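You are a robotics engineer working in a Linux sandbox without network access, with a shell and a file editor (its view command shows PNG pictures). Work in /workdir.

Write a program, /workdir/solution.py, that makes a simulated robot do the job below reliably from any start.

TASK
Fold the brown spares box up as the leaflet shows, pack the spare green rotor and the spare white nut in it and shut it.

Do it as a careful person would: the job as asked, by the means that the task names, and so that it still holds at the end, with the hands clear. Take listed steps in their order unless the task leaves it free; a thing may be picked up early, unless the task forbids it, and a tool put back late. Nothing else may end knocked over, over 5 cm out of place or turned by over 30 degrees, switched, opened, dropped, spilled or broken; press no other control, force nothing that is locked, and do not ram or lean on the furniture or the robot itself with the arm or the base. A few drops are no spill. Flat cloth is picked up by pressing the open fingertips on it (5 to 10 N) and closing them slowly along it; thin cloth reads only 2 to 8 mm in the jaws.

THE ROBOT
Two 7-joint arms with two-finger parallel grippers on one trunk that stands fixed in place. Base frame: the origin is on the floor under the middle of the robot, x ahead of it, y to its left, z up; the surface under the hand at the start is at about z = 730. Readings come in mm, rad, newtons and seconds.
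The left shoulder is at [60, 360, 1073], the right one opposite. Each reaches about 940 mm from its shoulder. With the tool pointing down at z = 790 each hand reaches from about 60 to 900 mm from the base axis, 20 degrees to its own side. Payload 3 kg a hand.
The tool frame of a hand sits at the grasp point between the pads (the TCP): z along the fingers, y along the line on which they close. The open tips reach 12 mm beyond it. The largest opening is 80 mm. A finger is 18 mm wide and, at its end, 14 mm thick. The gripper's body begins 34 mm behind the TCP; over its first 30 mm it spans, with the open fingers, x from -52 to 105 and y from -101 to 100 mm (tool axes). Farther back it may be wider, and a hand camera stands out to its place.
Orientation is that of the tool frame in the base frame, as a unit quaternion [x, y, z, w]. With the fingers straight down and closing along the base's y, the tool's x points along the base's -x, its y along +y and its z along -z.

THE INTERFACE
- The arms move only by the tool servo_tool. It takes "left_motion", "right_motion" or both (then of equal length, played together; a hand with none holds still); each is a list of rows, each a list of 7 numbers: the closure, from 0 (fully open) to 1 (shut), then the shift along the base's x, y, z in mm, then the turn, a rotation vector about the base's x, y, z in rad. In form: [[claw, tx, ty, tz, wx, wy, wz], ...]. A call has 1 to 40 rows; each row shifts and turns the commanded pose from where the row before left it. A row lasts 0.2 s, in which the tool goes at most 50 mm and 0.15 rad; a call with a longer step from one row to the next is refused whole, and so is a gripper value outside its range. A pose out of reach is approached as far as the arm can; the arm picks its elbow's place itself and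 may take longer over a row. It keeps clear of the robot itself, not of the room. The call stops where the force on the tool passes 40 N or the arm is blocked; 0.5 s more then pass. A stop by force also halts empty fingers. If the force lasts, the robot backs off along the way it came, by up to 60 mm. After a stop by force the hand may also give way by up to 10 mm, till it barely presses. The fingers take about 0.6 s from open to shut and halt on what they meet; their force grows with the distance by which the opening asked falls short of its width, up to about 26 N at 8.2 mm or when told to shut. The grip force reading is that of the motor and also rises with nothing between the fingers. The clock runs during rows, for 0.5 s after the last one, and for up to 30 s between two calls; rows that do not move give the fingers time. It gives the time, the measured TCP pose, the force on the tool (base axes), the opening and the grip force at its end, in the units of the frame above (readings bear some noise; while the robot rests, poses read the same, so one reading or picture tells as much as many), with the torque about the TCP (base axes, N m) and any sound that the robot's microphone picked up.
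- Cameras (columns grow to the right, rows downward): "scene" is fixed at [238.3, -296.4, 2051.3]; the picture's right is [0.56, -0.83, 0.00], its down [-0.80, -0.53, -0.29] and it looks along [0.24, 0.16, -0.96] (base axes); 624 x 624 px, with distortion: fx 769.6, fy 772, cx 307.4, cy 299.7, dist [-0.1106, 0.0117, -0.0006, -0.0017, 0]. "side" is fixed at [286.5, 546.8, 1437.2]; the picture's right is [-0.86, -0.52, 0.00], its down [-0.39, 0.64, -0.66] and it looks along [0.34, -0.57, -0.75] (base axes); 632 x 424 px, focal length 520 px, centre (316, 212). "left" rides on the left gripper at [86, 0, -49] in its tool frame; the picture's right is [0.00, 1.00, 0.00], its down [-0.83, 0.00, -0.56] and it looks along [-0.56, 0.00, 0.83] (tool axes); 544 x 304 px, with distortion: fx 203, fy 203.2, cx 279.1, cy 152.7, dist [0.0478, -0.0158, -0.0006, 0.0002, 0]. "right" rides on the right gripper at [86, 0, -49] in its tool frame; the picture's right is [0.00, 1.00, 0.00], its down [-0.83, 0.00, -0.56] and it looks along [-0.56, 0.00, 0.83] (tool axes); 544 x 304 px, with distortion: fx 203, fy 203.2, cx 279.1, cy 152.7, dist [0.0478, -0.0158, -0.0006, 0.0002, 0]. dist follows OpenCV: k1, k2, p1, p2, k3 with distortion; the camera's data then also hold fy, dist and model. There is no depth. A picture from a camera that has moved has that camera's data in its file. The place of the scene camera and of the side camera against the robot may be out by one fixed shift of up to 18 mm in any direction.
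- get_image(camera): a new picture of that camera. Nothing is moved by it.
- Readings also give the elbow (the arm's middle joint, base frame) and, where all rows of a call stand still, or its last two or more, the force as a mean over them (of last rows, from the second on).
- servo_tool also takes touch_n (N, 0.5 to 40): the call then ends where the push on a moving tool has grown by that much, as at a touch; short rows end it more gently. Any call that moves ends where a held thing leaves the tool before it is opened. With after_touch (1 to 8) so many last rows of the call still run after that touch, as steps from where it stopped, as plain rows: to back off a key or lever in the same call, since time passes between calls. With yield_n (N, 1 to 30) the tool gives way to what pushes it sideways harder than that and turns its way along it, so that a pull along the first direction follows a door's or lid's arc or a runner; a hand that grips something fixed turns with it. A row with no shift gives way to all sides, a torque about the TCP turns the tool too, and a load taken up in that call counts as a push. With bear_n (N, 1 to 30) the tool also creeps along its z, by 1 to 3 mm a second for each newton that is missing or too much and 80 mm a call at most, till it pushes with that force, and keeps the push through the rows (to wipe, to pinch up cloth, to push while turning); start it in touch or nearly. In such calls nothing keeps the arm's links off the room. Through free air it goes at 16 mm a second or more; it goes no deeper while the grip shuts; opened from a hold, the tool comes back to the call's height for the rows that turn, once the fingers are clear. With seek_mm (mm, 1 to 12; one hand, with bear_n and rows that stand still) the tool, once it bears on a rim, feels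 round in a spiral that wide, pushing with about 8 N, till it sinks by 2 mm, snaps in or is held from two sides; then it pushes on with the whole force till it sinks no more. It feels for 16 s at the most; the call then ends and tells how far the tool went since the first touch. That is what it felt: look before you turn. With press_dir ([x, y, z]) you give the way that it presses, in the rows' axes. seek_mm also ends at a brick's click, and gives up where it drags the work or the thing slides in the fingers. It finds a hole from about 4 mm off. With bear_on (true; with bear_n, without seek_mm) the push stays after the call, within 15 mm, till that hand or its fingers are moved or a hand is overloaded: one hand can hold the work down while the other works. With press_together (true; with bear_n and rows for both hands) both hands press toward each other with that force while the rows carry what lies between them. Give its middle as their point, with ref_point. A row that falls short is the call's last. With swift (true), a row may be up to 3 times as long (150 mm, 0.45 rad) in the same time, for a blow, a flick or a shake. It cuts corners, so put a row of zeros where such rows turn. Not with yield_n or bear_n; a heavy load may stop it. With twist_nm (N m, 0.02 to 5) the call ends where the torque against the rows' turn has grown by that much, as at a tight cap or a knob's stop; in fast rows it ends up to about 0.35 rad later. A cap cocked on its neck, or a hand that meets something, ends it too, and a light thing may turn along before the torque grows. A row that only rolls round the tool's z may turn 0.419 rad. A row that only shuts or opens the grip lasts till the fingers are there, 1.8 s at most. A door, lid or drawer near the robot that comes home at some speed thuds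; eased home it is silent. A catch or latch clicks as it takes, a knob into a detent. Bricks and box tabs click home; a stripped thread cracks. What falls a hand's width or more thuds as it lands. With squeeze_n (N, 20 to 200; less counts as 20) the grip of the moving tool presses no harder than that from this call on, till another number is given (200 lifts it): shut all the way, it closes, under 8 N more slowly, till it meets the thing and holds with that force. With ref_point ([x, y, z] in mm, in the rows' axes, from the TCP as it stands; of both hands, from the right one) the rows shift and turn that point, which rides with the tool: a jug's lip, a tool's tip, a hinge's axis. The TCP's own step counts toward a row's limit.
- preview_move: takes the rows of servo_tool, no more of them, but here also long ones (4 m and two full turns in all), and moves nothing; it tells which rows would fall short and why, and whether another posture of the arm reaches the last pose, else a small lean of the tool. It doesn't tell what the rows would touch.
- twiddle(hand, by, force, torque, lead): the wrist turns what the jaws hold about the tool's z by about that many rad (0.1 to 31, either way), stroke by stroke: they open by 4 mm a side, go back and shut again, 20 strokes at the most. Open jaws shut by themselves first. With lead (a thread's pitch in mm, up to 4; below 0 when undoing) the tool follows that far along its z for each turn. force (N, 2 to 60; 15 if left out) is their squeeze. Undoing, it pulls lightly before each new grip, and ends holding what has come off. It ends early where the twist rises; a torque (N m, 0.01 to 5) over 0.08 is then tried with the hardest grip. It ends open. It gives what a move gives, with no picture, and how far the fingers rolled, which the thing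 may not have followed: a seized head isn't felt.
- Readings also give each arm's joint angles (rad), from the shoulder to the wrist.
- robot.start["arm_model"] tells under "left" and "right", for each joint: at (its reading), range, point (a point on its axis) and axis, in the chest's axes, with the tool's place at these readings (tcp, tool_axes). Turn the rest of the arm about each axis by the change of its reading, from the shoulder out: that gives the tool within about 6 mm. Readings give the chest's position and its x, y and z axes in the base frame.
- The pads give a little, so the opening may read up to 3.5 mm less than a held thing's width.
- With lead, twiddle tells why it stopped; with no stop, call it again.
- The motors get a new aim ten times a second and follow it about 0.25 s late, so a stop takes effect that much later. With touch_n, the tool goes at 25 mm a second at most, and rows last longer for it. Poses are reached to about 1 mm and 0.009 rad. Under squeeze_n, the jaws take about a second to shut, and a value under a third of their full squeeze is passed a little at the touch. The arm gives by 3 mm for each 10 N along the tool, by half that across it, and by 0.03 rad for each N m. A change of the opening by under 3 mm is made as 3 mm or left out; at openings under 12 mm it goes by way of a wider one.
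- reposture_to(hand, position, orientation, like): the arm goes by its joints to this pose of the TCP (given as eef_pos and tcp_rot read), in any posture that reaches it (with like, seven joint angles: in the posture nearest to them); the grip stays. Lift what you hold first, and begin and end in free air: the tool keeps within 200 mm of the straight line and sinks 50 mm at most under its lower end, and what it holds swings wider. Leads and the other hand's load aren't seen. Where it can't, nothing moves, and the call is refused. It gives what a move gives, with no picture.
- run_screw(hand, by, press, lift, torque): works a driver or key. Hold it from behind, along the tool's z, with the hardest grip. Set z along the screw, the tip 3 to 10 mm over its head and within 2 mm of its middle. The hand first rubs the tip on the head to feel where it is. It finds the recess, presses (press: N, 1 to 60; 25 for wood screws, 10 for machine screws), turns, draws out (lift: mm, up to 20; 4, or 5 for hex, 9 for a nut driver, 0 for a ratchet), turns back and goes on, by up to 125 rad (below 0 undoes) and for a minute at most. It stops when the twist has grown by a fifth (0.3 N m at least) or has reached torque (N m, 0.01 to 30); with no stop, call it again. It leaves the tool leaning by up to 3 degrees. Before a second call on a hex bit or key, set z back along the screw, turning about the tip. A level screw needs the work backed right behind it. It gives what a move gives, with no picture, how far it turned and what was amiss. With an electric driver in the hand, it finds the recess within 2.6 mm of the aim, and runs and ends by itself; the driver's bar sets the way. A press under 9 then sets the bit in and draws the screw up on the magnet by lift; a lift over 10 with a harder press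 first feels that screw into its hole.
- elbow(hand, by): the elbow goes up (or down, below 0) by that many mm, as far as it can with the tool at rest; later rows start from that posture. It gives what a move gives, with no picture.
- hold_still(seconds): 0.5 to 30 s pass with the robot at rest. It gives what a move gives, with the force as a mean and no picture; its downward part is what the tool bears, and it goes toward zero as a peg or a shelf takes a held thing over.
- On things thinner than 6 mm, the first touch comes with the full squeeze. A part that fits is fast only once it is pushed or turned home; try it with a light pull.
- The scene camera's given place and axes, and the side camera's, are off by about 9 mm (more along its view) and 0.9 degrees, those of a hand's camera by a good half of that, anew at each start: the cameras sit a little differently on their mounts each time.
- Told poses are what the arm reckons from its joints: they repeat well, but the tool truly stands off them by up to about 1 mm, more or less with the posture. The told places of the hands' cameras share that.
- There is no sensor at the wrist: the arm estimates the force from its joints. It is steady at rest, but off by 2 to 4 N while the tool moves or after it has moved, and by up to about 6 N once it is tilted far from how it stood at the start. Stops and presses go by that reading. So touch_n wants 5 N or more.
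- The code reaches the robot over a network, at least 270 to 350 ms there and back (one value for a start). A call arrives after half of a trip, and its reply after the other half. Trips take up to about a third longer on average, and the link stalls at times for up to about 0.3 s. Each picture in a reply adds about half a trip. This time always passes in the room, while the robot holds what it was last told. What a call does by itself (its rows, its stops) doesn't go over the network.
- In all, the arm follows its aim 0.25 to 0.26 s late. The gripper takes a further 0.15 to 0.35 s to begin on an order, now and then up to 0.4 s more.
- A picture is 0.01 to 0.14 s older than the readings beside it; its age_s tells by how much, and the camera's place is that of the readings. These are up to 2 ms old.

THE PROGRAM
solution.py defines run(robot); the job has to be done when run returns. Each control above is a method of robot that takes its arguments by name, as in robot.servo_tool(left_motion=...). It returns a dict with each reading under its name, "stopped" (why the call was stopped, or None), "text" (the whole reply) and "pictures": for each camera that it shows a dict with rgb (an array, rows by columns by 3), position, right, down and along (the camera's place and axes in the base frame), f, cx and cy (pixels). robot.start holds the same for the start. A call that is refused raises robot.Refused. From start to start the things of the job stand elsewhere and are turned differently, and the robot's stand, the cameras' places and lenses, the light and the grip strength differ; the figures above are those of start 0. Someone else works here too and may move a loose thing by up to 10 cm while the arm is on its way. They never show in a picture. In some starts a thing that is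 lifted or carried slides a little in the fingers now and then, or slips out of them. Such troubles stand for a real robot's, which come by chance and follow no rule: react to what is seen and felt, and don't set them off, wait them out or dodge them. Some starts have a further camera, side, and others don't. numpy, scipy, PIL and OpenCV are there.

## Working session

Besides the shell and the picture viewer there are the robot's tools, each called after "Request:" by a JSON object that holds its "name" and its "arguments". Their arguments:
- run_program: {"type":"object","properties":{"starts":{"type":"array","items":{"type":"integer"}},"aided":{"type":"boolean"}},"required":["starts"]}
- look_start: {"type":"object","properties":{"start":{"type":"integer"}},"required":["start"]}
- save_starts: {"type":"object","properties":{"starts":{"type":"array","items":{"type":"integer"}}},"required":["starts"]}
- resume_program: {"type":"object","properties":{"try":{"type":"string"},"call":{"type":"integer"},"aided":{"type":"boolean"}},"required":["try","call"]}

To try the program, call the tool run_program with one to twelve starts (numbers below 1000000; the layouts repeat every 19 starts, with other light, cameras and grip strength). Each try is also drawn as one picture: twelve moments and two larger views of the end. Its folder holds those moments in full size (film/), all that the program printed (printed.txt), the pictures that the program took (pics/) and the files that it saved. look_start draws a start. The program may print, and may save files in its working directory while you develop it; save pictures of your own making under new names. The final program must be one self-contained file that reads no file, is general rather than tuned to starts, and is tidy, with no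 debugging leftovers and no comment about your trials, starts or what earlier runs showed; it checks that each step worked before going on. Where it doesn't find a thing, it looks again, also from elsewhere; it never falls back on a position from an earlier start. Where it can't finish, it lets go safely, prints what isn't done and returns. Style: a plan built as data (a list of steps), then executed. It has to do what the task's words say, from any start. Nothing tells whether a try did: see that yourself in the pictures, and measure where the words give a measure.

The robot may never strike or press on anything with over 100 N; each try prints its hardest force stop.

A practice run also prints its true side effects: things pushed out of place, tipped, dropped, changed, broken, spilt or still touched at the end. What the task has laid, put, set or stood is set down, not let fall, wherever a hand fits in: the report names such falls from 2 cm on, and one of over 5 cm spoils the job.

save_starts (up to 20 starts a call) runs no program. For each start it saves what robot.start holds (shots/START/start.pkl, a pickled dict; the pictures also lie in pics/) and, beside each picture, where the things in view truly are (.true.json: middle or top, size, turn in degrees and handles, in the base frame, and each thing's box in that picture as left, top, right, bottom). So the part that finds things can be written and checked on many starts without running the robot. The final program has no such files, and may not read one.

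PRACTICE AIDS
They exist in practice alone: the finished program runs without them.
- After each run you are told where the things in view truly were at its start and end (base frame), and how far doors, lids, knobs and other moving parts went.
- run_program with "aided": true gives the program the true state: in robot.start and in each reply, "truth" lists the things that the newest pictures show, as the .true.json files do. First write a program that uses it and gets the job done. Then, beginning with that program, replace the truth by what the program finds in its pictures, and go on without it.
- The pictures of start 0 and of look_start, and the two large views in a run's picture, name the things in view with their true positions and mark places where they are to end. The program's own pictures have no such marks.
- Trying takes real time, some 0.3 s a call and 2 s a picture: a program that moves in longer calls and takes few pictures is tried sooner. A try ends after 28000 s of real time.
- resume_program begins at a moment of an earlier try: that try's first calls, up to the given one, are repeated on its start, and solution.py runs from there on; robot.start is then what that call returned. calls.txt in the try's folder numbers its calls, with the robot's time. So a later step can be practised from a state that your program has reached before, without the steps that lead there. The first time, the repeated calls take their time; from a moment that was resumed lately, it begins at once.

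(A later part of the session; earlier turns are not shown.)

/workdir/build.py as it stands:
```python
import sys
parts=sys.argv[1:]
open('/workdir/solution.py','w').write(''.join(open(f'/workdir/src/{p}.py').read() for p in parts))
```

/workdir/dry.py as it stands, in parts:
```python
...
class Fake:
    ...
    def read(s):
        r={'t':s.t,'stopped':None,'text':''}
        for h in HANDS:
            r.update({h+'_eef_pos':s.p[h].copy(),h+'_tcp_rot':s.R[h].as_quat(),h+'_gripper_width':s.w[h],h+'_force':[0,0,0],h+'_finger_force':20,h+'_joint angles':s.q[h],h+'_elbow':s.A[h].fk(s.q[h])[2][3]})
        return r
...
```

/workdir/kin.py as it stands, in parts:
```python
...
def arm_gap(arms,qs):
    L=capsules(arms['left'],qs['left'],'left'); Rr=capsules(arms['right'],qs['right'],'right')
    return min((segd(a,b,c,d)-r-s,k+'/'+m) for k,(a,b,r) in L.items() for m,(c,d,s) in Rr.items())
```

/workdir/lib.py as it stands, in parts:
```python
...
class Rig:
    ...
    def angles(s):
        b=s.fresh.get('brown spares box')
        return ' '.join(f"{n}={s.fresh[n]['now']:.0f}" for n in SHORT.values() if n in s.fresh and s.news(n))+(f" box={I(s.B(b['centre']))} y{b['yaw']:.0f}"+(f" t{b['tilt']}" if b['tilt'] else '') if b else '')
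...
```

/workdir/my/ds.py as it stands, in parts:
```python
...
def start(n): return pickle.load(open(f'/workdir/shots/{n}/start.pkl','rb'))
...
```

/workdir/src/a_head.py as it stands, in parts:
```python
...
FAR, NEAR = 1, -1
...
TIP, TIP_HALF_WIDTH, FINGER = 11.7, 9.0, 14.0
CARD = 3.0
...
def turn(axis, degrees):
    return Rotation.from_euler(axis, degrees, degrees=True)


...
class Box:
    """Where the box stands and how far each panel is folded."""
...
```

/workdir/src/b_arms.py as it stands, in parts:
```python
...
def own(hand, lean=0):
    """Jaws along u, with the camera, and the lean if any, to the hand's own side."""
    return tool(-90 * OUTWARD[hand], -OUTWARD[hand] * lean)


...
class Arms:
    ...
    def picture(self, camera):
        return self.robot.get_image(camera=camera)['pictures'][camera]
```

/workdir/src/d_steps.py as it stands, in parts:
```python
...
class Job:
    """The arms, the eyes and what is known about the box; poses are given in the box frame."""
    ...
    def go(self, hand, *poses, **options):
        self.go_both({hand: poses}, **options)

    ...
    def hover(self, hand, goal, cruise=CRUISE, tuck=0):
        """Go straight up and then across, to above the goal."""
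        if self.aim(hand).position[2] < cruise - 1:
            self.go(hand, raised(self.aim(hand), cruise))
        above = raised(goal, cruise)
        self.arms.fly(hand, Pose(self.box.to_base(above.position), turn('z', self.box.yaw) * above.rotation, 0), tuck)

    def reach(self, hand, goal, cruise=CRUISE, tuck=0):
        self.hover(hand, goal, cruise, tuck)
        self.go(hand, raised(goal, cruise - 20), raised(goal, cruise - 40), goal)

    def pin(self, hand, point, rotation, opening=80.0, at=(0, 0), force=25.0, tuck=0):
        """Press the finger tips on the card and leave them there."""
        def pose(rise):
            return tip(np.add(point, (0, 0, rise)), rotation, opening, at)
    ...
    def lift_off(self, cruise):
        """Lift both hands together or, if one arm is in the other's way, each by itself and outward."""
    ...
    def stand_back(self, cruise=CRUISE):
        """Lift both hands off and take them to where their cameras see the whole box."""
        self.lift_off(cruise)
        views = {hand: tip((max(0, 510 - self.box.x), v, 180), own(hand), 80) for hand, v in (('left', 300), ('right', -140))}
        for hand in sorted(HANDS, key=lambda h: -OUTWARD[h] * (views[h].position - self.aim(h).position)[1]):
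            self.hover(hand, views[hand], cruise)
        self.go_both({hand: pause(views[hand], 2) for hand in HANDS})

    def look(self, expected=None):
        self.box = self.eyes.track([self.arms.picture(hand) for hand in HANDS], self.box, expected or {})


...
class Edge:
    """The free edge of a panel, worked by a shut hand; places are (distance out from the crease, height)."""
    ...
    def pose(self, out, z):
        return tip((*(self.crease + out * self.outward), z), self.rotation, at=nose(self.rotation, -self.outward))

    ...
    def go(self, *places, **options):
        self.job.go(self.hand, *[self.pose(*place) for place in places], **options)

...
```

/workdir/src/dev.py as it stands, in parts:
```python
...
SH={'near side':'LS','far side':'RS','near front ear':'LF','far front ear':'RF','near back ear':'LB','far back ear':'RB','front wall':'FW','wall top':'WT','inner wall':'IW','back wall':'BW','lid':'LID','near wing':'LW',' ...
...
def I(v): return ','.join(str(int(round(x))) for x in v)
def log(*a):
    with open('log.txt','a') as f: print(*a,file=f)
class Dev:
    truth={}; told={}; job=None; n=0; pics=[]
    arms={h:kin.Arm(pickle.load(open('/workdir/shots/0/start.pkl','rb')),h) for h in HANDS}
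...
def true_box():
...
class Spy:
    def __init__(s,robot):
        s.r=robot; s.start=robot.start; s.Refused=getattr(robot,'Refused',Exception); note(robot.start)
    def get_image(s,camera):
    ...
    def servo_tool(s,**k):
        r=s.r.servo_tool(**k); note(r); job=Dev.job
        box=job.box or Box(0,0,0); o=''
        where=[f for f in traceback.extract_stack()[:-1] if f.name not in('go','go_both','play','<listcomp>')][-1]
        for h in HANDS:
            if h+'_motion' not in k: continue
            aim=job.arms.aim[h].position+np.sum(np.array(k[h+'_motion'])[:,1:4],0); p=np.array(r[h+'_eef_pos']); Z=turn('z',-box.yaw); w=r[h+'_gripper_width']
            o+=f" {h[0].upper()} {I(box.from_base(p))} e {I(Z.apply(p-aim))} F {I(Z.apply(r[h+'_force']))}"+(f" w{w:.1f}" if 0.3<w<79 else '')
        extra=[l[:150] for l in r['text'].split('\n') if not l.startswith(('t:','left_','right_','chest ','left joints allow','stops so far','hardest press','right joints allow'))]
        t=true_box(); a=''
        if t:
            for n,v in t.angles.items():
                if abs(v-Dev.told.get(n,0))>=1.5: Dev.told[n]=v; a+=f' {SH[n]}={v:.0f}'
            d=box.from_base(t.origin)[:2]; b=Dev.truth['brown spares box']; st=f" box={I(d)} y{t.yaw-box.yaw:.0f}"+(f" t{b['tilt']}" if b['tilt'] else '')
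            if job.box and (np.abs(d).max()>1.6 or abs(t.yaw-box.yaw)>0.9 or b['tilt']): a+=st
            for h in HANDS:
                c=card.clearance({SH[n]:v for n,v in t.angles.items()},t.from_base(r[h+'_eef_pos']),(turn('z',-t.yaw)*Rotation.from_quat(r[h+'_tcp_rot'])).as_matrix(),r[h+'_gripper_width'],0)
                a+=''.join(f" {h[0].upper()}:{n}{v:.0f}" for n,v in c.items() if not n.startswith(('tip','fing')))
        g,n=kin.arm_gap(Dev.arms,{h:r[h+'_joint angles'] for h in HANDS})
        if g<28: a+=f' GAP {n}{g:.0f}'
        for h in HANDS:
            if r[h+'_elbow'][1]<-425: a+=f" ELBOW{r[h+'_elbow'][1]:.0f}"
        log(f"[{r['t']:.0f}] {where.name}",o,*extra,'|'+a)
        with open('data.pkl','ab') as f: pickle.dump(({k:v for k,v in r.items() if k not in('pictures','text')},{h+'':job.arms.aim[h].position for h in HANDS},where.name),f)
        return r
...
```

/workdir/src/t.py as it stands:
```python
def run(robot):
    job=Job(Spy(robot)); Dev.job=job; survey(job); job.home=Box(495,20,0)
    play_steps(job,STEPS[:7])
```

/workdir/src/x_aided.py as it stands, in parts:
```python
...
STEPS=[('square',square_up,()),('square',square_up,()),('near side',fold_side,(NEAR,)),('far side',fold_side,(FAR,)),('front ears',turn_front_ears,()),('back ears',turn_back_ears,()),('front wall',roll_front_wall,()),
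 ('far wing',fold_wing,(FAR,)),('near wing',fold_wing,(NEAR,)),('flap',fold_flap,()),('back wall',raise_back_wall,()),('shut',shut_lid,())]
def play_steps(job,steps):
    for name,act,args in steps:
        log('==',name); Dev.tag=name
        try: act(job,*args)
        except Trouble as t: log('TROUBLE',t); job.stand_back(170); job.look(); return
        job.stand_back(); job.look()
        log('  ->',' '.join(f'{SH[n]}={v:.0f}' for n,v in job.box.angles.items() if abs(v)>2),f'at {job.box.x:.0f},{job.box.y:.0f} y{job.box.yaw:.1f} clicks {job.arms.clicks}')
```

Request:
{"name": "run_program", "arguments": {"starts": [0], "aided": true}}

```text
start 0: the program ran to its end; ended at 84 s after 49 calls; force stops 1, the hardest at 40 N; side effects: none; picture: runs/070_start0/film.png
truly, at the start (base frame, mm): brown spares box middle [541.0, -29.0, 731.0], turned -7.0 degrees; spare green rotor middle [562.0, -396.0, 746.0], turned -139.0 degrees; brown spares box inside top [541.0, -27.0, 733.0], turned -7.0 degrees; spare white nut middle [550.0, -301.0, 743.0], turned -169.0 degrees; brown spares box right side middle [661.0, -43.0, 731.0], turned to 0.0 degrees (shut 90.0, open 0.0); brown spares box right back ear middle [674.0, 69.0, 731.0], turned to 0.0 degrees (shut 90.0, open 0.0); brown spares box back wall middle [554.0, 83.0, 731.0], turned to -0.0 degrees (shut 90.0, open 0.0); brown spares box right front ear middle [647.0, -157.0, 731.0], turned to -0.0 degrees (shut 90.0, open 0.0); brown spares box front wall middle [528.0, -142.0, 731.0], turned to -0.0 degrees (shut 90.0, open 0.0); brown spares box wall top middle [525.0, -169.0, 731.0], turned to -0.0 degrees (shut 90.0, open 0.0); brown spares box left side middle [421.0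, -15.0, 731.0], turned to 0.0 degrees (shut 90.0, open 0.0); brown spares box right lid wing middle [677.0, 181.0, 731.0], turned to 0.0 degrees (shut 90.0, open 0.0); spares box leaflet middle [903.0, -4.0, 863.0], turned -87.0 degrees; brown spares box lid middle [567.0, 191.0, 731.0], turned to 0.0 degrees (shut 90.0, open 0.0); brown spares box inner wall middle [521.0, -196.0, 731.0], turned to 0.0 degrees (shut 90.0, open 0.0); brown spares box left back ear middle [435.0, 97.0, 731.0], turned to 0.0 degrees (shut 90.0, open 0.0)
truly, at the end (base frame, mm): brown spares box middle [499.0, 19.0, 732.0], turned -1.0 degrees; spare green rotor middle [562.0, -396.0, 746.0], turned -139.0 degrees; brown spares box inside top [499.0, 20.0, 733.0], turned -1.0 degrees; spare white nut middle [550.0, -301.0, 743.0], turned -169.0 degrees; brown spares box wall top middle [496.0, -122.0, 732.0], turned to -0.0 degrees (shut 90.0, open 0.0); brown spares box lid flap middle [503.0, 343.0, 732.0], turned to 0.0 degrees (shut 90.0, open 0.0); brown spares box front wall middle [497.0, -95.0, 732.0], turned to 0.0 degrees (shut 90.0, open 0.0); brown spares box inner wall middle [496.0, -149.0, 732.0], turned to -0.0 degrees (shut 90.0, open 0.0); brown spares box lid middle [502.0, 240.0, 731.0], turned to 0.0 degrees (shut 90.0, open 0.0); brown spares box right front ear middle [617.0, -98.0, 732.0], turned to 0.0 degrees (shut 90.0, open 0.0); brown spares box right lid wing middle [613.0, 241.0, 732.0], turned to 0.1 degrees (shut 90.0, open 0.0); brown spares box left front ear middle [376.0, -95.0, 732.0], turned to 0.1 degrees (shut 90.0, open 0.0); brown spares box left lid wing middle [391.0, 245.0, 732.0], turned to 0.0 degrees (shut 90.0, open 0.0); brown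 spares box right side middle [619.0, 17.0, 732.0], turned to 0.0 degrees (shut 90.0, open 0.0); brown spares box back wall middle [500.0, 132.0, 732.0], turned to -0.0 degrees (shut 90.0, open 0.0); brown spares box left side middle [378.0, 20.0, 732.0], turned to 0.0 degrees (shut 90.0, open 0.0)
truly, parts that move: brown spares box right side turns from 90 (shut) to 0 (open) degrees: 0 at the start, 0 to 0 on the way, 0 at the end; brown spares box right back ear turns from 90 (shut) to 0 (open) degrees: 0 at the start, 0 to 0 on the way, 0 at the end; brown spares box back wall turns from 90 (shut) to 0 (open) degrees: -0 at the start, -0 to -0 on the way, -0 at the end; brown spares box right front ear turns from 90 (shut) to 0 (open) degrees: -0 at the start, -0 to -0 on the way, 0 at the end; brown spares box front wall turns from 90 (shut) to 0 (open) degrees: -0 at the start, -0 to -0 on the way, 0 at the end; brown spares box wall top turns from 90 (shut) to 0 (open) degrees: -0 at the start, -0 to -0 on the way, -0 at the end; brown spares box left side turns from 90 (shut) to 0 (open) degrees: 0 at the start, 0 to 0 on the way, 0 at the end; brown spares box right lid wing turns from 90 (shut) to 0 (open) degrees: 0 at the start, 0 to 0.1 on the way, 0.1 at the end
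```

```bash
cd /workdir && my/L 14 | grep -v reposture
```

```text
/workdir/runs/070_start0
[62] reach  R 40,-43,25 e 0,0,0 F 0,2,-2 |
[64] pin  R 39,-43,17 e 1,1,9 F -1,1,18 |
[65] pin  R 39,-43,17 e 2,2,11 F -2,0,23 |
[69] reach  L -137,44,21 e 0,-1,0 F -1,-1,0 |
[70] engage  L -137,45,15 e 0,0,3 F -1,1,7 |
[72] engage  L -165,44,14 e 0,-1,0 F -1,-1,0 |
[73] engage  L -166,44,13 e -1,-1,0 F 0,-1,1 |
[76] engage  L -155,45,13 e -3,0,0 F 0,-1,0 stopped in row 6 (right hand): the force on the tool passed its limit at 40 N (the readings are from after the stop); the commanded pose is now the me | box=3,0 y-1
TROUBLE stopped in row 6 (right hand): the force on the tool passed its limit at 40 N (the readings are from after the stop); the commanded pose is now the measured one
[77] lift_off  L -155,45,170 e 0,0,0 F 0,-2,0 R 40,-43,169 e 1,0,-1 F -1,0,-4 | box=3,0 y-1
[83] stand_back  L 14,299,192 e 0,-1,0 F 1,-1,0 R 14,-140,192 e 0,0,0 F 1,2,-4 | box=3,0 y-1
```

```bash
cd /workdir && cat > my/D <<'E'
#!/usr/bin/env python3
# my/D t0 t1 [try]: both hands' readings
import sys,glob,pickle,numpy as np
sys.path.insert(0,'/workdir'); import kin
d=sorted(glob.glob('/workdir/runs/'+(sys.argv[3] if len(sys.argv)>3 else '')+'*'))[-1]
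f=open(d+'/data.pkl','rb'); I=lambda v:','.join(f'{x:.0f}' for x in v)
st=pickle.load(open('/workdir/shots/0/start.pkl','rb')); A={h:kin.Arm(st,h) for h in ('left','right')}
while True:
    try: r,aim,w=pickle.load(f)
    except EOFError: break
    if float(sys.argv[1])<=r['t']<=float(sys.argv[2]):
        g=kin.arm_gap(A,{h:r[h+'_joint angles'] for h in A})
        print(f"{r['t']:.1f}",w,*[f"| {np.round(r[h+'_eef_pos'],1).tolist()} F {I(r[h+'_force'])} q {I(np.degrees(r[h+'_joint angles']))}" for h in A],f'{g[0]:.0f}',g[1],r['stopped'] or '')
E
chmod +x my/D; my/D 62 77
```

```text
62.1 reach | [510.2, 320.0, 922.0] F -1,-1,0 q -89,31,92,143,-44,47,-54 | [535.9, -24.7, 755.2] F 0,2,-2 q -9,48,37,121,-38,15,-37 316 l7/l7 
63.7 pin | [510.0, 319.8, 922.0] F -1,-1,0 q -89,31,92,143,-44,47,-54 | [534.7, -24.8, 746.7] F -0,1,18 q -9,49,36,121,-38,14,-37 319 l7/l7 
64.8 pin | [509.9, 319.7, 922.0] F -1,-1,0 q -89,31,92,143,-44,47,-54 | [534.7, -24.8, 746.6] F -2,-0,23 q -9,49,36,121,-38,14,-37 319 l7/l7 
69.0 reach | [359.5, 64.5, 750.8] F -1,-1,-0 q -17,41,49,142,-74,31,6 | [534.7, -24.8, 746.6] F -3,0,24 q -9,49,36,121,-38,14,-37 83 l6/knob 
70.4 engage | [358.9, 64.7, 745.0] F -1,1,8 q -16,41,48,141,-76,30,6 | [534.7, -24.8, 746.6] F -2,-0,23 q -9,49,36,121,-38,14,-37 83 l6/knob 
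72.2 engage | [331.0, 64.8, 744.2] F -1,-1,-0 q -14,40,47,144,-78,29,11 | [534.7, -24.8, 746.6] F -2,-0,24 q -9,49,36,121,-38,14,-37 93 l6/knob 
73.3 engage | [330.7, 64.7, 742.8] F -0,-1,1 q -14,40,47,144,-78,29,12 | [534.7, -24.8, 746.6] F -2,-0,23 q -9,49,36,121,-38,14,-37 93 l6/knob 
75.6 engage | [341.0, 65.4, 743.4] F 0,-2,-0 q -15,40,47,143,-77,29,9 | [535.4, -24.9, 747.1] F -1,1,3 q -8,48,36,121,-38,14,-37 89 l6/knob stopped in row 6 (right hand): the force on the tool passed its limit at 40 N (the readings are from after the stop); the commanded pose is now the measured one
```

```bash
cd /workdir && sed -n 1,200p prim.py | cut -c1-220 | head -120; cut -c1-170 runs/030_start0/log.txt | head -60
```

```text
from lib import *
OWN={'left':-90,'right':90}
SG={'left':1,'right':-1}
def own(h,lean=0): return tool(OWN[h],0,-SG[h]*lean)
def park(G,h):
    p,R=G.here(h)
    G.go(h,([p[0],p[1],max(p[2],110)],R,None),**Q)
    G.play({h:[(np.array([420,SG[h]*430,950.]),own(h),None)]},**Q)
def refresh(G):
    G.pic('scene'); G.boxtruth()
def drag(G,x,y,yaw=0,gain=1.0,step=10,depth=7):
    spots={'left':np.array([0,230,3.]),'right':np.array([0,-40,3.])}; Rn=Ro.from_euler('z',yaw,degrees=True)
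    def P(h,dz,k=0):
        a=G.W(spots[h]); b=np.array([x,y,730.])+Rn.apply(spots[h])
        return at(a+(b-a)*k+[0,0,dz],own(h))
    G.play({h:[P(h,80),P(h,8)] for h in HANDS},**Q)
    G.play({h:[P(h,-depth)] for h in HANDS},step=5,tag='press')
    G.play({h:[P(h,-depth,gain)] for h in HANDS},step=step,tag='drag')
    G.play({h:[P(h,60,gain)] for h in HANDS},**Q); G.boxtruth(); log('  box at',G.c,G.Rb.as_rotvec(degrees=True)[2])
def heel(G,h,H,o,L,R,dl=7,gap=0.7,top=30,path=None):
    H=np.array(H,float); o=np.array([*o,0.]); pt=(0,14*ysign(R,-o),11.7)
    def P(s,z): return at(np.r_[H,z]+o*s,R,pt,1)
    G.go(h,P(L-22,70),P(L-22,8),**Q)
    G.go(h,P(L-22,0.5),step=3,**Q)
    zc=G.B(G.meas(h)[0])[2]-11.7
    G.go(h,P(L-22,9),P(L+5,9),P(L+5,zc-3+gap+1.5),step=10,**Q)
    z=zc-3+gap+1.5
    for j in range(3):
        e=G.B(G.meas(h)[0])[2]-11.7-(zc-3+gap)
        if abs(e)<0.25: break
        z-=e; G.go(h,P(L+5,z),step=4,**Q)
    r=G.go(h,P(L-1,z),P(L-dl,z+0.5),step=3,tag=f'press zc{zc:.1f} e{e:.1f}')
    edge=(G.B(G.meas(h)[0])-P(0,0)[0])@o; log(f'  edge {edge:.1f}')
    way=path or [(L*cosd(a)-L-5.5,L*sind(a)+0.5) for a in np.linspace(0,top,6)]
    G.go(h,*[P(edge+a,z+b) for a,b in way],step=10,tag='arc')
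    G.go(h,P(L+6,way[-1][1]),P(L+6,8),P(L+6,z+1.3),step=12,tag='off')
    return edge,z
def sweep(G,h,H,o,L,R,name,stops,eng=7,face='y'):
    H=np.array(H,float); o=np.array([*o,0.]); r=L-eng
    pt=(0,14*ysign(R,-o),11.7) if face=='y' else (9*xsign(R,-o),0,11.7)
    def P(s,z): return at(np.r_[H,z]+o*s,R,pt,1)
    def A(a):
        if a<=85: return P(L*cosd(a)+1.5*sind(a)-3,max(4,1.5+L*sind(a)-eng))
        return P(r*cosd(a)-1.0*sind(a),1.5+r*sind(a)-1.5*cosd(a)-2*max(0,-cosd(a)))
    a0=G.truth[name]['now']; p,_=G.here(h)
    G.go(h,(p*[1,1,0]+[0,0,max(p[2],L*sind(a0)+20)],R,1),P(L*cosd(a0)+10,L*sind(a0)+10),P(L*cosd(a0)+10,max(4,1.5+L*sind(a0)-eng)),**Q)
    for a1 in stops:
        G.go(h,*[A(a) for a in np.linspace(a0,a1,int(abs(a1-a0)/8)+2)[1:]],step=10,tag=f'{a1}'); a0=a1
    G.go(h,*[A(a) for a in np.arange(a0,88,-12)],P(22,L-3),P(22,80),step=12,tag='free')



def ear(G,h,su,sv,name,r=36,zt=9,w=58):
    o=np.array([su,0,0.]); e=np.array([0,sv,0.]); g=1-w/80
    def A(a,back=0,z=zt):
        d=cosd(a)*e-sind(a)*o; n=-sind(a)*e-cosd(a)*o
        return at(o*96.5+e*86+(r-w/2)*d-n*(1.5+9+back)+[0,0,z],frame(D,x=-n),g=g)
    def S(u,d,w,z=zt): return at(o*u+e*(86+9-d)+[0,0,z],own(h),g=1-w/80)
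    p,R=G.here(h)
    G.go(h,(p*[1,1,0]+[0,0,max(p[2],90)],R,g),A(0,22,90),A(0,22),A(0,12),**Q)
    G.go(h,*[A(a) for a in np.linspace(0,90,15)],step=12,tag=f'{name}90')
    G.go(h,S(90,30,w),step=8,tag='slide')
    G.go(h,S(90,30,30),tag='half')
    G.go(h,S(96,30,30),S(96,30,0),S(96,30,0),S(96,30,0),S(96,30,0),squeeze_n=20,tag='pinch')
    G.go(h,S(96,30,30),S(90,30,w),S(90,30,w),S(90,30,w),S(90,-8,w),S(90,-8,w,80),step=15,tag='free')

def chain(fw,wt,iw,d,off=1.5):
    """(v,z) of the point d along the inner wall, on its outer face"""
    p=np.array([-89,1.5]); t=0
    for a,L in ((fw,48),(wt,7),(iw,d)):
        t+=a; p=p+L*np.array([-cosd(t),sind(t)])
    return p+off*np.array([-sind(t),-cosd(t)])

def ear2(G,h,su,sv,name,end=-72,z=36):
    R=own(h)
    def S(u,v,z=z): return at([su*u,sv*v,z],R)
    p,_=G.here(h)
    G.go(h,(p*[1,1,0]+[0,0,max(p[2],100)],R,1),S(142,128,90),S(142,128),**Q)
    G.go(h,S(115,130),S(95,130),S(78,124),S(64,113),S(55,99),step=12,tag=name+' a')
    G.go(h,S(52,-end+9),step=8,tag=name)
    G.go(h,S(55,99),S(60,125),S(60,135,90),step=15,tag='free')

def restore(G):
    """after a resume: take the commanded poses from the earlier try's record"""
    import glob
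    t=G.r['t']; best=None
    for f in sorted(glob.glob('/workdir/runs/*/data.pkl'),reverse=True):
        with open(f,'rb') as fh:
            while True:
                try: r,c,tag=pickle.load(fh)
                except EOFError: break
                if abs(r['t']-t)<1.0 and all(np.linalg.norm(np.array(r[h+'_eef_pos'])-G.r[h+'_eef_pos'])<0.6 for h in HANDS): best=c; break
        if best: break
    if best:
        for h in HANDS: G.cmd[h]=(best[h][0],Ro.from_quat(best[h][1]))
    else: log('no record')
    for h in HANDS:
        if np.linalg.norm(G.r[h+'_force'])<7: G.cmd[h]=G.meas(h)

def nose(R,d):
    """tool-frame point at the middle of the shut tip's lower edge that leads along d"""
    a=R.inv().apply(d)
    return (9*np.sign(a[0]),0,11.7) if abs(a[0])>abs(a[1]) else (0,14*np.sign(a[1]),11.7)
def flip(G,h,H,o,L,R,name,stops,top=62,pre=5.5,eng=7,dig=2,R2=None):
    """lift a flat panel by its edge and sweep it over"""
    H=np.array(H,float); o=np.array([*o,0.]); pt=nose(R,-o); gap=0.7
    def P(s,z): return at(np.r_[H,z]+o*s,R,pt,1)
    p,_=G.here(h)
    G.go(h,(p*[1,1,0]+[0,0,max(p[2],90)],G.here(h)[1],1),P(L-22,80),P(L-22,8),**Q)
    G.go(h,P(L-22,0.5),step=3,**Q)
    zc=G.B(G.meas(h)[0])[2]-11.7
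    z=zc-3+gap+1.5
    G.go(h,P(L-22,9),P(L+6,9),P(L+6,z),step=10,**Q)
    for j in range(3):
        e=G.B(G.meas(h)[0])[2]-11.7-(zc-3+gap)
        if abs(e)<0.25: break
        z-=e; G.go(h,P(L+6,z),step=4,**Q)
    G.go(h,P(L-1,z),P(L-7,z+0.5),step=3,tag=f'{name} press zc{zc:.1f} e{e:.1f}')
    edge=(G.B(G.meas(h)[0])-P(0,0)[0])@o; d=edge-L; log(f'  edge {d:+.1f}')
    G.go(h,*[P(d+(L-pre)*cosd(a),z+(L-pre/3)*sind(a)) for a in np.linspace(0,top,9)],step=10,tag='arc')
[11] press  L -1,230,15 e -1,0,7 F -5,1,13 R 0,-39,15 e 0,1,7 F -6,-5,17 |  box=0,0,1 y-7 
[14] drag  L -96,267,15 e 4,-2,7 F 4,-2,11 R -63,0,15 e 3,-1,7 F 5,-5,12 |  box=-63,40,1 y-2 
  box at [482.  18. 730.] -1.7746864013243677
[18] press  L -1,230,15 e -1,0,7 F -5,1,14 R -1,-40,15 e -1,0,7 F -7,-4,19 |  box=0,0,1 y-2 
[19] drag  L -10,231,15 e 4,-1,7 F 5,-1,11 R -4,-38,15 e 2,0,7 F 3,-3,15 |  box=-3,2,1 y0 
  box at [478.  20. 730.] -0.4583509581467809
[28] hold  L -64,31,16 e 3,-1,11 F -1,0,25 |  box=0,0,1 y0 
[33] touch  R 137,-40,15 e 0,0,3 F -4,-1,3 |  box=0,0,1 y0 
  zc 3.2 j 2 e -0.3
[40] press  R 155,-42,15 e 3,-2,1 F 7,-1,-4 | RS=2 box=-1,-1,1 y-1 
  edge 44.7
[43] arc  R 135,-42,51 e 3,-2,2 F 6,-4,-1 | RS=53 box=-2,-1,1 y-1 
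[50] 152  R 75,-40,40 e 2,0,8 F 7,-1,10 | RS=140 RF=-10 RB=-10 box=-2,-1,1 y-1 
[53] free  R 131,-41,91 e -1,-1,-1 F -1,1,-2 | RS=73 RF=-2 RB=-2 box=-2,-1,1 y-1 
[65] hold  R 69,-30,15 e 2,2,12 F 0,-1,23 |  box=0,0,1 y-1 
[68] touch  L -136,45,15 e 1,0,3 F -2,-1,4 |  box=0,0,1 y-1 
  zc 3.1 j 2 e 0.8
[75] press  L -157,46,12 e -5,1,0 F -11,2,-1 |  box=1,0,1 y-1 
  edge 46.0
[77] arc  L -137,47,49 e -3,2,2 F -12,3,7 | LS=52 box=2,0,1 y-2 
[84] 152  L -74,45,39 e 0,0,7 F -8,0,10 | LS=143 LF=-15 LB=-15 box=2,0,1 y-2 
[88] free  L -133,45,93 e 0,0,2 F -1,1,-1 | LS=74 LF=-7 LB=-7 box=2,0,1 y-2 
[92] sides done  R 99,-151,112 e -1,-1,0 F -1,1,-1 |  box=0,0,1 y-2 
[99] hold  L -1,135,15 e 2,-1,11 F -1,0,24 |  box=0,0,1 y-2 
[103] RF45  R 95,-126,29 e 1,-4,1 F 3,-7,0 | RS=107 RF=19 FW=-5 WT=2 IW=2 BW=1 box=0,0,3 y-2 t1  R:fing-RF-4
[105] RF90  R 75,-111,33 e 8,-15,5 F 16,-33,8 | RS=112 RF=41 FW=-18 WT=10 IW=4 BW=3 box=-5,7,8 y-3 t4  R:fing-RF1
[106] RF135  R 72,-108,34 e 10,-40,6 F -2,2,-2 stopped in row 2 (right hand): the force on the tool passed its limit at 45 N (the readings are from after the | RS=81 RF=2
[108] RF172  R 84,-54,28 e 0,-1,0 F 0,-2,-3 | RS=71 RF=18 box=-42,62,2 y-9  R:fing-RF1
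[112] free  R 74,-103,98 e 0,-1,0 F 1,-1,-3 |  box=-49,62,2 y-11 
[117] LF45  R -93,-123,28 e 1,-1,1 F -3,-1,-3 | LS=88 LF=12 FW=-0 box=16,3,2 y-7  R:fing-LF-2
[119] LF90  R -72,-100,28 e -5,-5,0 F 0,-1,0 right hand out of reach, approached as far as the arm can: row 5 (row 5: the arm would meet the other arm; sho | LS=93 LF=2 b
```

```bash
cd /workdir && python3 - <<'E'
s=open('src/dev.py').read()
s=s.replace("s.r=robot; s.start=robot.start;","s.r=robot; s.start={**{k:v for k,v in pickle.load(open('/workdir/shots/0/start.pkl','rb')).items() if k in('arm_model','chest position')},**robot.start};")
s=s.replace("            if h+'_motion' not in k: continue\n","""            if h+'_motion' not in k:
                F=turn('z',-box.yaw).apply(r[h+'_force'])
                if np.linalg.norm(F-Dev.F.get(h,0))>4: o+=f' ({h[0]} F {I(F)})'; Dev.F[h]=F
                continue
            Dev.F[h]=turn('z',-box.yaw).apply(r[h+'_force'])
""")
s=s.replace("truth={}; told={};","truth={}; F={}; told={};")
s=s.replace("l[:150] for l","l.replace(' (the readings are from after the stop); the commanded pose is now the measured one','').replace('out of reach, approached as far as the arm can','OOR')[:110] for l")
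open('src/dev.py','w').write(s)
s=open('src/x_aided.py').read()
s+='''def resumed(robot):
    job=Job(Spy(robot)); Dev.job=job; Dev.tag='resume'
    for c in ('scene','left','right'): job.arms.picture(c)
    job.box=true_box(); job.home=Box(job.box.x,job.box.y,0); return job
'''
open('src/x_aided.py','w').write(s)
open('src/t.py','w').write('''def run(robot):
    job=resumed(robot); s=NEAR
    job.pin('right', (40, -48, CARD), own('right', 18), 80, (TIP_HALF_WIDTH, 0))
    e = Edge(job, 'left', (96.5 * s, 45), (s, 0), 48.5, own('left')); L=48.5
    job.reach('left', e.pose(L+6, 9)); e.go((L+6,1.0))
    try:
        for d in (-1,-3,-5,-7): e.go((L+d,1.0),step=3)
    except Trouble: pass
''')
E
python3 build.py a_head b_arms d_steps dev x_aided t; grep -n "" runs/070_start0/calls.txt | sed -n 30,38p
```

```text
30:30 55.9 s reposture_to
31:31 57.7 s servo_tool
32:32 58.0 s get_image
33:33 58.5 s get_image
34:34 60.3 s reposture_to
35:35 62.1 s servo_tool
36:36 63.7 s servo_tool
37:37 64.8 s servo_tool
38:38 67.3 s reposture_to
```

Request:
{"name": "resume_program", "arguments": {"try": "070_start0", "call": 33, "aided": true}}

```text
start 0: the program ran to its end; ended at 76 s after 14 calls; force stops 0; side effects: spares box is still touched; spares box left side is still touched; picture: runs/071_start0/film.png
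truly, at the start (base frame, mm): brown spares box middle [541.0, -29.0, 731.0], turned -7.0 degrees; spare green rotor middle [562.0, -396.0, 746.0], turned -139.0 degrees; brown spares box inside top [541.0, -27.0, 733.0], turned -7.0 degrees; spare white nut middle [550.0, -301.0, 743.0], turned -169.0 degrees; brown spares box right side middle [661.0, -43.0, 731.0], turned to 0.0 degrees (shut 90.0, open 0.0); brown spares box right back ear middle [674.0, 69.0, 731.0], turned to 0.0 degrees (shut 90.0, open 0.0); brown spares box back wall middle [554.0, 83.0, 731.0], turned to -0.0 degrees (shut 90.0, open 0.0); brown spares box right front ear middle [647.0, -157.0, 731.0], turned to -0.0 degrees (shut 90.0, open 0.0); brown spares box front wall middle [528.0, -142.0, 731.0], turned to -0.0 degrees (shut 90.0, open 0.0); brown spares box wall top middle [525.0, -169.0, 731.0], turned to -0.0 degrees (shut 90.0, open 0.0); brown spares box left side middle [421.0, -15.0, 731.0], turned to 0.0 degrees (shut 90.0, open 0.0); brown spares box right lid wing middle [677.0, 181.0, 731.0], turned to 0.0 degrees (shut 90.0, open 0.0); spares box leaflet middle [903.0, -4.0, 863.0], turned -87.0 degrees; brown spares box lid middle [567.0, 191.0, 731.0], turned to 0.0 degrees (shut 90.0, open 0.0); brown spares box inner wall middle [521.0, -196.0, 731.0], turned to 0.0 degrees (shut 90.0, open 0.0); brown spares box left back ear middle [435.0, 97.0, 731.0], turned to 0.0 degrees (shut 90.0, open 0.0)
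truly, at the end (base frame, mm): brown spares box middle [498.0, 19.0, 731.0], turned -1.0 degrees; spare green rotor middle [562.0, -396.0, 746.0], turned -139.0 degrees; brown spares box inside top [498.0, 20.0, 733.0], turned -1.0 degrees; spare white nut middle [550.0, -301.0, 743.0], turned -169.0 degrees; brown spares box left side middle [377.0, 20.0, 731.0], turned to -0.0 degrees (shut 90.0, open 0.0); brown spares box left back ear middle [379.0, 133.0, 732.0], turned to 0.0 degrees (shut 90.0, open 0.0); brown spares box front wall middle [497.0, -95.0, 732.0], turned to 0.0 degrees (shut 90.0, open 0.0); brown spares box right side middle [619.0, 17.0, 732.0], turned to 0.0 degrees (shut 90.0, open 0.0); brown spares box wall top middle [496.0, -122.0, 732.0], turned to -0.0 degrees (shut 90.0, open 0.0); brown spares box right front ear middle [617.0, -98.0, 732.0], turned to 0.0 degrees (shut 90.0, open 0.0); brown spares box inner wall middle [496.0, -149.0, 732.0], turned to -0.0 degrees (shut 90.0, open 0.0); brown spares box back wall middle [499.0, 132.0, 732.0], turned to 0.0 degrees (shut 90.0, open 0.0); brown spares box left front ear middle [376.0, -95.0, 732.0], turned to 0.0 degrees (shut 90.0, open 0.0); brown spares box right back ear middle [620.0, 130.0, 732.0], turned to 0.0 degrees (shut 90.0, open 0.0); brown spares box left lid wing middle [390.0, 244.0, 732.0], turned to 0.0 degrees (shut 90.0, open 0.0); brown spares box lid middle [501.0, 240.0, 732.0], turned to -0.0 degrees (shut 90.0, open 0.0)
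truly, parts that move: brown spares box right side turns from 90 (shut) to 0 (open) degrees: 0 at the start, 0 to 0 on the way, 0 at the end; brown spares box right back ear turns from 90 (shut) to 0 (open) degrees: 0 at the start, 0 to 0 on the way, 0 at the end; brown spares box back wall turns from 90 (shut) to 0 (open) degrees: -0 at the start, -0 to -0 on the way, 0 at the end; brown spares box right front ear turns from 90 (shut) to 0 (open) degrees: -0 at the start, -0 to -0 on the way, 0 at the end; brown spares box front wall turns from 90 (shut) to 0 (open) degrees: -0 at the start, -0 to -0 on the way, 0 at the end; brown spares box wall top turns from 90 (shut) to 0 (open) degrees: -0 at the start, -0 to -0 on the way, -0 at the end; brown spares box left side turns from 90 (shut) to 0 (open) degrees: 0 at the start, 0 to 0.3 on the way, -0 at the end; brown spares box right lid wing turns from 90 (shut) to 0 (open) degrees: 0 at the start, 0 to 0.1 on the way, 0.1 at the end
```

```bash
cd /workdir && my/L 14 | grep -v reposture
```

```text
/workdir/runs/071_start0
[64] reach  R 40,-43,25 e 0,0,0 F 1,-1,-2 |
[65] pin  R 39,-43,17 e 1,1,10 F -2,0,17 |
[66] pin  R 39,-43,17 e 2,2,11 F -3,-1,23 |
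[70] reach  L -166,45,21 e -1,0,0 F -1,-1,1 |
[72] run  L -165,45,13 e 0,0,0 F 0,-1,0 |
[73] run  L -158,45,13 e 0,0,1 F 0,-1,0 |
[74] run  L -157,44,13 e -1,-1,0 F -4,-1,0 |
[75] run  L -157,45,13 e -3,0,0 F -8,2,1 |
[76] run  L -155,45,13 e -3,0,0 F -9,4,1 | box=2,0 y-0
```

```bash
cd /workdir && python3 - <<'E'
s=open('src/x_aided.py').read()
a=s.index('def play_steps'); b=s.index('def resumed')
s=s[:a]+'''def play_steps(job,steps,tries=2):
    for name,act,args in steps:
        for k in range(tries):
            log('==',name); Dev.tag=name; bad=False
            try: act(job,*args)
            except Trouble as t: log('TROUBLE',str(t)[:80]); bad=True
            job.stand_back(); job.look()
            log('  ->',' '.join(f'{SH[n]}={v:.0f}' for n,v in job.box.angles.items() if abs(v)>2),f'at {job.box.x:.0f},{job.box.y:.0f} y{job.box.yaw:.1f} clicks {job.arms.clicks}')
            if not bad: break
        else: return
'''+s[b:]
open('src/x_aided.py','w').write(s)
open('src/t.py','w').write('''def run(robot):
    job=resumed(robot)
    play_steps(job,STEPS[2:7])
''')
E
python3 build.py a_head b_arms d_steps dev x_aided t; cat > my/L <<'E'
#!/bin/bash
d=$(ls -d /workdir/runs/* | tail -${N:-1} | head -1); echo $d; grep -v "reposture\|lift_off.*|$\|stand_back.*|$\|\] reach.*|$\|\] hover.*|$" $d/log.txt | cut -c1-${C:-200} | tail -${1:-200}
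E
```

```text
(no output)
```

Request:
{"name": "resume_program", "arguments": {"try": "070_start0", "call": 33, "aided": true}}

```text
start 0: the program ran to its end; ended at 320 s after 129 calls; force stops 1, the hardest at 40 N; side effects: none; picture: runs/072_start0/film.png
truly, at the start (base frame, mm): brown spares box middle [541.0, -29.0, 731.0], turned -7.0 degrees; spare green rotor middle [562.0, -396.0, 746.0], turned -139.0 degrees; brown spares box inside top [541.0, -27.0, 733.0], turned -7.0 degrees; spare white nut middle [550.0, -301.0, 743.0], turned -169.0 degrees; brown spares box right side middle [661.0, -43.0, 731.0], turned to 0.0 degrees (shut 90.0, open 0.0); brown spares box right back ear middle [674.0, 69.0, 731.0], turned to 0.0 degrees (shut 90.0, open 0.0); brown spares box back wall middle [554.0, 83.0, 731.0], turned to -0.0 degrees (shut 90.0, open 0.0); brown spares box right front ear middle [647.0, -157.0, 731.0], turned to -0.0 degrees (shut 90.0, open 0.0); brown spares box front wall middle [528.0, -142.0, 731.0], turned to -0.0 degrees (shut 90.0, open 0.0); brown spares box wall top middle [525.0, -169.0, 731.0], turned to -0.0 degrees (shut 90.0, open 0.0); brown spares box left side middle [421.0, -15.0, 731.0], turned to 0.0 degrees (shut 90.0, open 0.0); brown spares box right lid wing middle [677.0, 181.0, 731.0], turned to 0.0 degrees (shut 90.0, open 0.0); spares box leaflet middle [903.0, -4.0, 863.0], turned -87.0 degrees; brown spares box lid middle [567.0, 191.0, 731.0], turned to 0.0 degrees (shut 90.0, open 0.0); brown spares box inner wall middle [521.0, -196.0, 731.0], turned to 0.0 degrees (shut 90.0, open 0.0); brown spares box left back ear middle [435.0, 97.0, 731.0], turned to 0.0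 degrees (shut 90.0, open 0.0)
truly, at the end (base frame, mm): brown spares box middle [492.0, 18.0, 732.0], turned -5.0 degrees; spare green rotor middle [562.0, -396.0, 746.0], turned -139.0 degrees; brown spares box inside top [492.0, 19.0, 733.0], turned -5.0 degrees; spare white nut middle [550.0, -301.0, 743.0], turned -169.0 degrees; brown spares box right front ear middle [572.0, -92.0, 764.0], turned to 54.6 degrees (shut 90.0, open 0.0); brown spares box wall top middle [481.0, -123.0, 732.0], turned to 1.2 degrees (shut 90.0, open 0.0); brown spares box inner wall middle [479.0, -149.0, 734.0], turned to 1.3 degrees (shut 90.0, open 0.0); brown spares box left front ear middle [402.0, -77.0, 763.0], turned to 58.1 degrees (shut 90.0, open 0.0); brown spares box front wall middle [483.0, -95.0, 732.0], turned to 0.8 degrees (shut 90.0, open 0.0); brown spares box lid flap middle [518.0, 341.0, 732.0], turned to 0.0 degrees (shut 90.0, open 0.0); brown spares box lid middle [510.0, 238.0, 731.0], turned to -0.0 degrees (shut 90.0, open 0.0); brown spares box right lid wing middle [621.0, 232.0, 732.0], turned to 0.1 degrees (shut 90.0, open 0.0); brown spares box right side middle [601.0, 9.0, 752.0], turned to 58.9 degrees (shut 90.0, open 0.0); brown spares box left lid wing middle [400.0, 250.0, 732.0], turned to 0.1 degrees (shut 90.0, open 0.0); brown spares box left side middle [387.0, 26.0, 754.0], turned to 69.1 degrees (shut 90.0, open 0.0); brown spares box back wall middle [501.0, 131.0, 732.0], turned to 0.0 degrees (shut 90.0, open 0.0)
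truly, parts that move: brown spares box right side turns from 90 (shut) to 0 (open) degrees: 0 at the start, 0 to 143.7 on the way, 58.9 at the end; brown spares box right back ear turns from 90 (shut) to 0 (open) degrees: 0 at the start, -17.2 to 157.8 on the way, 81.5 at the end; brown spares box back wall turns from 90 (shut) to 0 (open) degrees: -0 at the start, -0 to -0 on the way, 0 at the end; brown spares box right front ear turns from 90 (shut) to 0 (open) degrees: -0 at the start, -17.2 to 114.7 on the way, 54.6 at the end; brown spares box front wall turns from 90 (shut) to 0 (open) degrees: -0 at the start, -0 to 0.8 on the way, 0.8 at the end; brown spares box wall top turns from 90 (shut) to 0 (open) degrees: -0 at the start, -0 to 1.2 on the way, 1.2 at the end; brown spares box left side turns from 90 (shut) to 0 (open) degrees: 0 at the start, 0 to 148.8 on the way, 69.1 at the end; brown spares box right lid wing turns from 90 (shut) to 0 (open) degrees: 0 at the start, 0 to 0.1 on the way, 0.1 at the end
```

```bash
cd /workdir && my/L
```

```text
/workdir/runs/072_start0
== near side
[65] pin  R 39,-44,17 e 2,1,9 F -2,0,17 |
[71] engage  L -137,45,15 e 0,0,3 F -2,2,8 |
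[73] engage  L -165,45,14 e 0,0,0 F 0,-1,0 |
[74] engage  L -165,44,13 e 0,-1,0 F 0,-1,0 |
[75] engage  L -165,44,13 e 0,-1,1 F 0,-1,0 |
[76] engage  L -165,44,12 e 0,-1,0 F 0,-1,0 |
[78] engage  L -155,45,12 e -3,0,0 F -10,1,2 | box=2,0 y-0
[81] pry  L -130,46,54 e -3,1,0 F -7,0,2 | LS=58 box=4,-1 y-1
[82] pry  L -166,45,54 e -1,0,0 F -2,-1,0 | LS=26 box=4,-1 y-1
[84] sweep  L -164,48,29 e 0,0,0 F -2,-1,0 | box=4,-1 y-1
[88] sweep  L -68,46,32 e -2,-1,11 F -9,2,30 | LS=149 LF=-30 LB=-30 box=4,-1 y-1
[91] sweep  L -122,48,91 e 0,1,1 F 0,-1,1 | LS=81 LF=-32 LB=-32 box=4,-1 y-1
[92] lift_off  L -122,48,125 e 0,1,0 F -1,-1,0 R 38,-45,124 e 0,0,-1 F -1,0,-2 | box=4,-1 y-1
[98] stand_back  L 14,300,191 e 0,0,0 F 0,-1,0 R 14,-140,192 e 0,0,0 F 0,1,-2 | box=4,-1 y-1
  -> LS=81 LF=-32 LB=-32 at 500,18 y-1.1 clicks 0
== far side
[105] pin  L -1,43,17 e 1,-2,10 F -3,-2,23 w50.2 | L:body-LS-0
[109] reach  R 137,-44,21 e 0,1,0 F -2,2,-1 | L:body-LS-0
[110] engage  R 137,-45,15 e 0,0,3 F 2,0,3 | L:body-LS-0
[112] engage  R 165,-45,14 e 0,0,0 F 0,0,-3 | L:body-LS-0
[114] engage  R 164,-45,13 e -1,0,0 F -1,-1,-2 | L:body-LS-0
[116] engage  R 155,-46,14 e 3,-1,2 F 6,3,-5 | RS=2 L:body-LS-0
[118] pry  (l F -6,0,24) R 126,-46,54 e 0,-1,1 F 0,-1,-3 | RS=21 LF=-30 box=-3,0 y-1
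[119] pry  R 165,-45,55 e 0,0,0 F -3,1,-3 | box=-2,0 y-1 L:body-LS-0
[121] sweep  R 163,-48,30 e 0,0,1 F -1,0,-4 | box=-2,-1 y-1 L:body-LS-0
[125] sweep  (l F -10,2,25) R 67,-47,34 e 2,0,13 F -1,0,24 | RS=144 RF=-17 RB=-17 box=-7,-1 y-4 L:body-LS-0
[128] sweep  R 121,-48,91 e -1,-1,1 F -1,1,-4 | RS=114 RF=-11 RB=-11 box=-7,-1 y-4 L:body-RS-4
[130] lift_off  L -2,45,125 e 0,0,0 F 0,-1,2 w50.0 R 122,-48,125 e 0,0,0 F -2,0,-4 | RS=75 box=-7,-1 y-4
[136] stand_back  L 10,299,192 e 0,-1,0 F 0,-2,0 R 10,-140,192 e 0,0,0 F -1,0,-3 | box=-7,-1 y-4
  -> RS=75 RF=-11 RB=-11 LS=81 LF=-29 LB=-32 at 493,17 y-4.7 clicks 0
== front ears
[144] pin  L -18,121,15 e 2,-1,10 F -5,2,28 |
TROUBLE stopped in row 3 (left hand): the force on the tool passed its limit at 40 N (th
  -> RS=75 RF=-11 RB=-11 LS=81 LF=-30 LB=-32 at 493,18 y-4.7 clicks 0
== front ears
[167] pin  L -18,120,15 e 2,-1,10 F -3,2,28 |
[175] swing_ear  R -52,-81,48 e 0,0,1 F 0,-4,-2 | LS=89 LF=116
[178] swing_ear  R -60,-132,102 e 0,0,0 F 0,1,-3 | LS=81 LF=58
[186] swing_ear  R 52,-81,48 e 0,0,1 F -2,-3,-4 | RS=86 RF=115
[188] swing_ear  R 60,-132,102 e 0,0,1 F -1,-1,-4 | RS=74 RF=58
  -> RS=74 RF=58 RB=-11 LS=81 LF=58 LB=-32 at 493,18 y-4.7 clicks 0
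== back ears
[205] pin  R -18,-120,15 e 1,1,10 F -1,-3,24 | R:cam-LF-2
[209] reach  L -141,128,49 e 1,0,3 F -2,-2,10 | R:cam-LF-2
[214] swing_ear  L -76,50,46 e 1,0,0 F 0,-1,-2 | LS=69 LB=159 R:cam-LF-6
[217] swing_ear  L -59,132,102 e 1,0,0 F 0,-1,-1 | LB=82 R:cam-LF-6
[218] hover  L -59,133,125 e 1,1,0 F -1,-1,0 | R:cam-LF-6
[222] reach  L 142,128,46 e 0,0,1 F -2,-1,1 | R:cam-LF-6
[226] swing_ear  L 77,50,46 e 0,0,0 F -4,-2,1 | RS=64 RB=158 R:cam-LF-6
[230] swing_ear  L 60,132,102 e 0,0,1 F 0,-1,-2 | RB=82 R:cam-LF-6
  -> RS=64 RF=58 RB=82 LS=69 LF=58 LB=82 at 493,18 y-4.7 clicks 0
== front wall
[249] pin  L -18,121,15 e 2,0,10 F -1,1,27 |
[254] reach  R 49,-186,21 e -1,0,0 F -1,0,-4 | R:body-RF-3
[256] engage  R 50,-187,16 e 0,-1,4 F -5,-5,8 | RF=54 R:body-RF-4
[258] engage  R 50,-214,16 e 0,0,1 F -3,-2,-2 | R:body-RF-5
[259] engage  R 49,-214,15 e -1,0,1 F -2,-2,-1 | R:body-RF-5
[260] engage  R 49,-214,14 e -1,0,1 F -1,-3,2 | R:body-RF-5
[262] engage  R 49,-202,17 e -1,-1,4 F -4,-3,6 | RF=67 R:body-RF-6
[264] roll_front_wall  R 50,-182,67 e 0,0,1 F -1,-2,-3 | RF=58
[267] roll_front_wall  R 49,-215,20 e -1,-1,0 F -2,0,-2 | R:body-RF-4
[270] roll_front_wall  R 50,-222,32 e 0,0,1 F 0,-1,-4 w44.1 |
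[273] roll_front_wall  R 49,-184,84 e -1,0,1 F -1,-2,-1 w44.1 |
[275] roll_front_wall  R 50,-125,99 e 0,0,0 F -1,-2,-3 w44.1 | RS=59
[277] roll_front_wall  R 50,-96,94 e 0,-1,0 F 0,-2,-4 w44.1 |
[279] roll_front_wall  R 50,-82,65 e 0,0,1 F 1,-1,-2 w44.1 |
[281] roll_front_wall  R 49,-78,56 e -1,-1,1 F -1,0,-2 w44.1 |
[282] roll_front_wall  R 49,-77,63 e -1,0,1 F 0,1,-3 w44.1 |
[284] roll_front_wall  R 49,-81,63 e -1,0,0 F 1,0,-1 w44.1 |
[286] roll_front_wall  R 49,-81,63 e -1,0,1 F -2,0,-3 w44.1 |
[289] roll_front_wall  R 49,-81,62 e -1,0,0 F -2,0,-3 w44.1 |
[290] roll_front_wall  R 49,-70,62 e -1,-1,0 F -2,-1,-2 w44.1 |
[292] roll_front_wall  R 50,-68,62 e 0,0,0 F -1,-2,-1 w60.0 |
[295] roll_front_wall  R 49,-71,48 e -1,0,1 F 0,1,-2 w57.0 |
[297] roll_front_wall  R 50,-71,34 e 0,0,1 F -1,1,-2 w42.0 |
[300] roll_front_wall  R 50,-82,20 e 0,0,1 F 0,1,-3 w12.9 | R:body-RF-4
[301] roll_front_wall  R 50,-85,20 e 0,0,1 F 0,1,-5 | R:body-RF-4 R:cam-RF-1
[304] roll_front_wall  R 49,-85,82 e -1,0,0 F -2,-1,-3 w23.9 | RF=55
[306] roll_front_wall  R 50,-84,70 e 0,0,1 F -2,0,-2 |
[308] roll_front_wall  R 50,-84,53 e 0,0,1 F -2,-1,0 |
  -> RS=59 RF=55 RB=82 LS=69 LF=58 LB=82 at 492,18 y-4.7 clicks 0
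```

```bash
cd /workdir && grep -n -B4 "TROUBLE" runs/072_start0/log.txt | cut -c1-250; my/D 142 149
```

```text
45-[143] reach  L -17,120,22 e 0,0,0 F -2,0,0 |
46-[144] pin  L -18,121,15 e 2,-1,10 F -5,2,28 |
47-  reposture
48-[149] reach  (l F -2,-2,0) R -141,-127,54 e 1,1,7 F 2,-1,-3 stopped in row 3 (left hand): the force on the tool passed its limit at 40 N |
49:TROUBLE stopped in row 3 (left hand): the force on the tool passed its limit at 40 N (th
142.7 reach | [485.9, 138.0, 752.3] F -2,0,0 q -26,43,45,133,-65,32,68 | [507.7, -122.3, 921.9] F -3,-1,-3 q -41,17,68,135,-24,41,-44 168 l7/l7 
144.3 pin | [484.8, 138.6, 744.6] F -5,3,28 q -25,43,44,132,-67,31,69 | [507.0, -122.1, 922.5] F -2,-1,-3 q -41,17,68,135,-24,41,-44 170 l7/l7 
```

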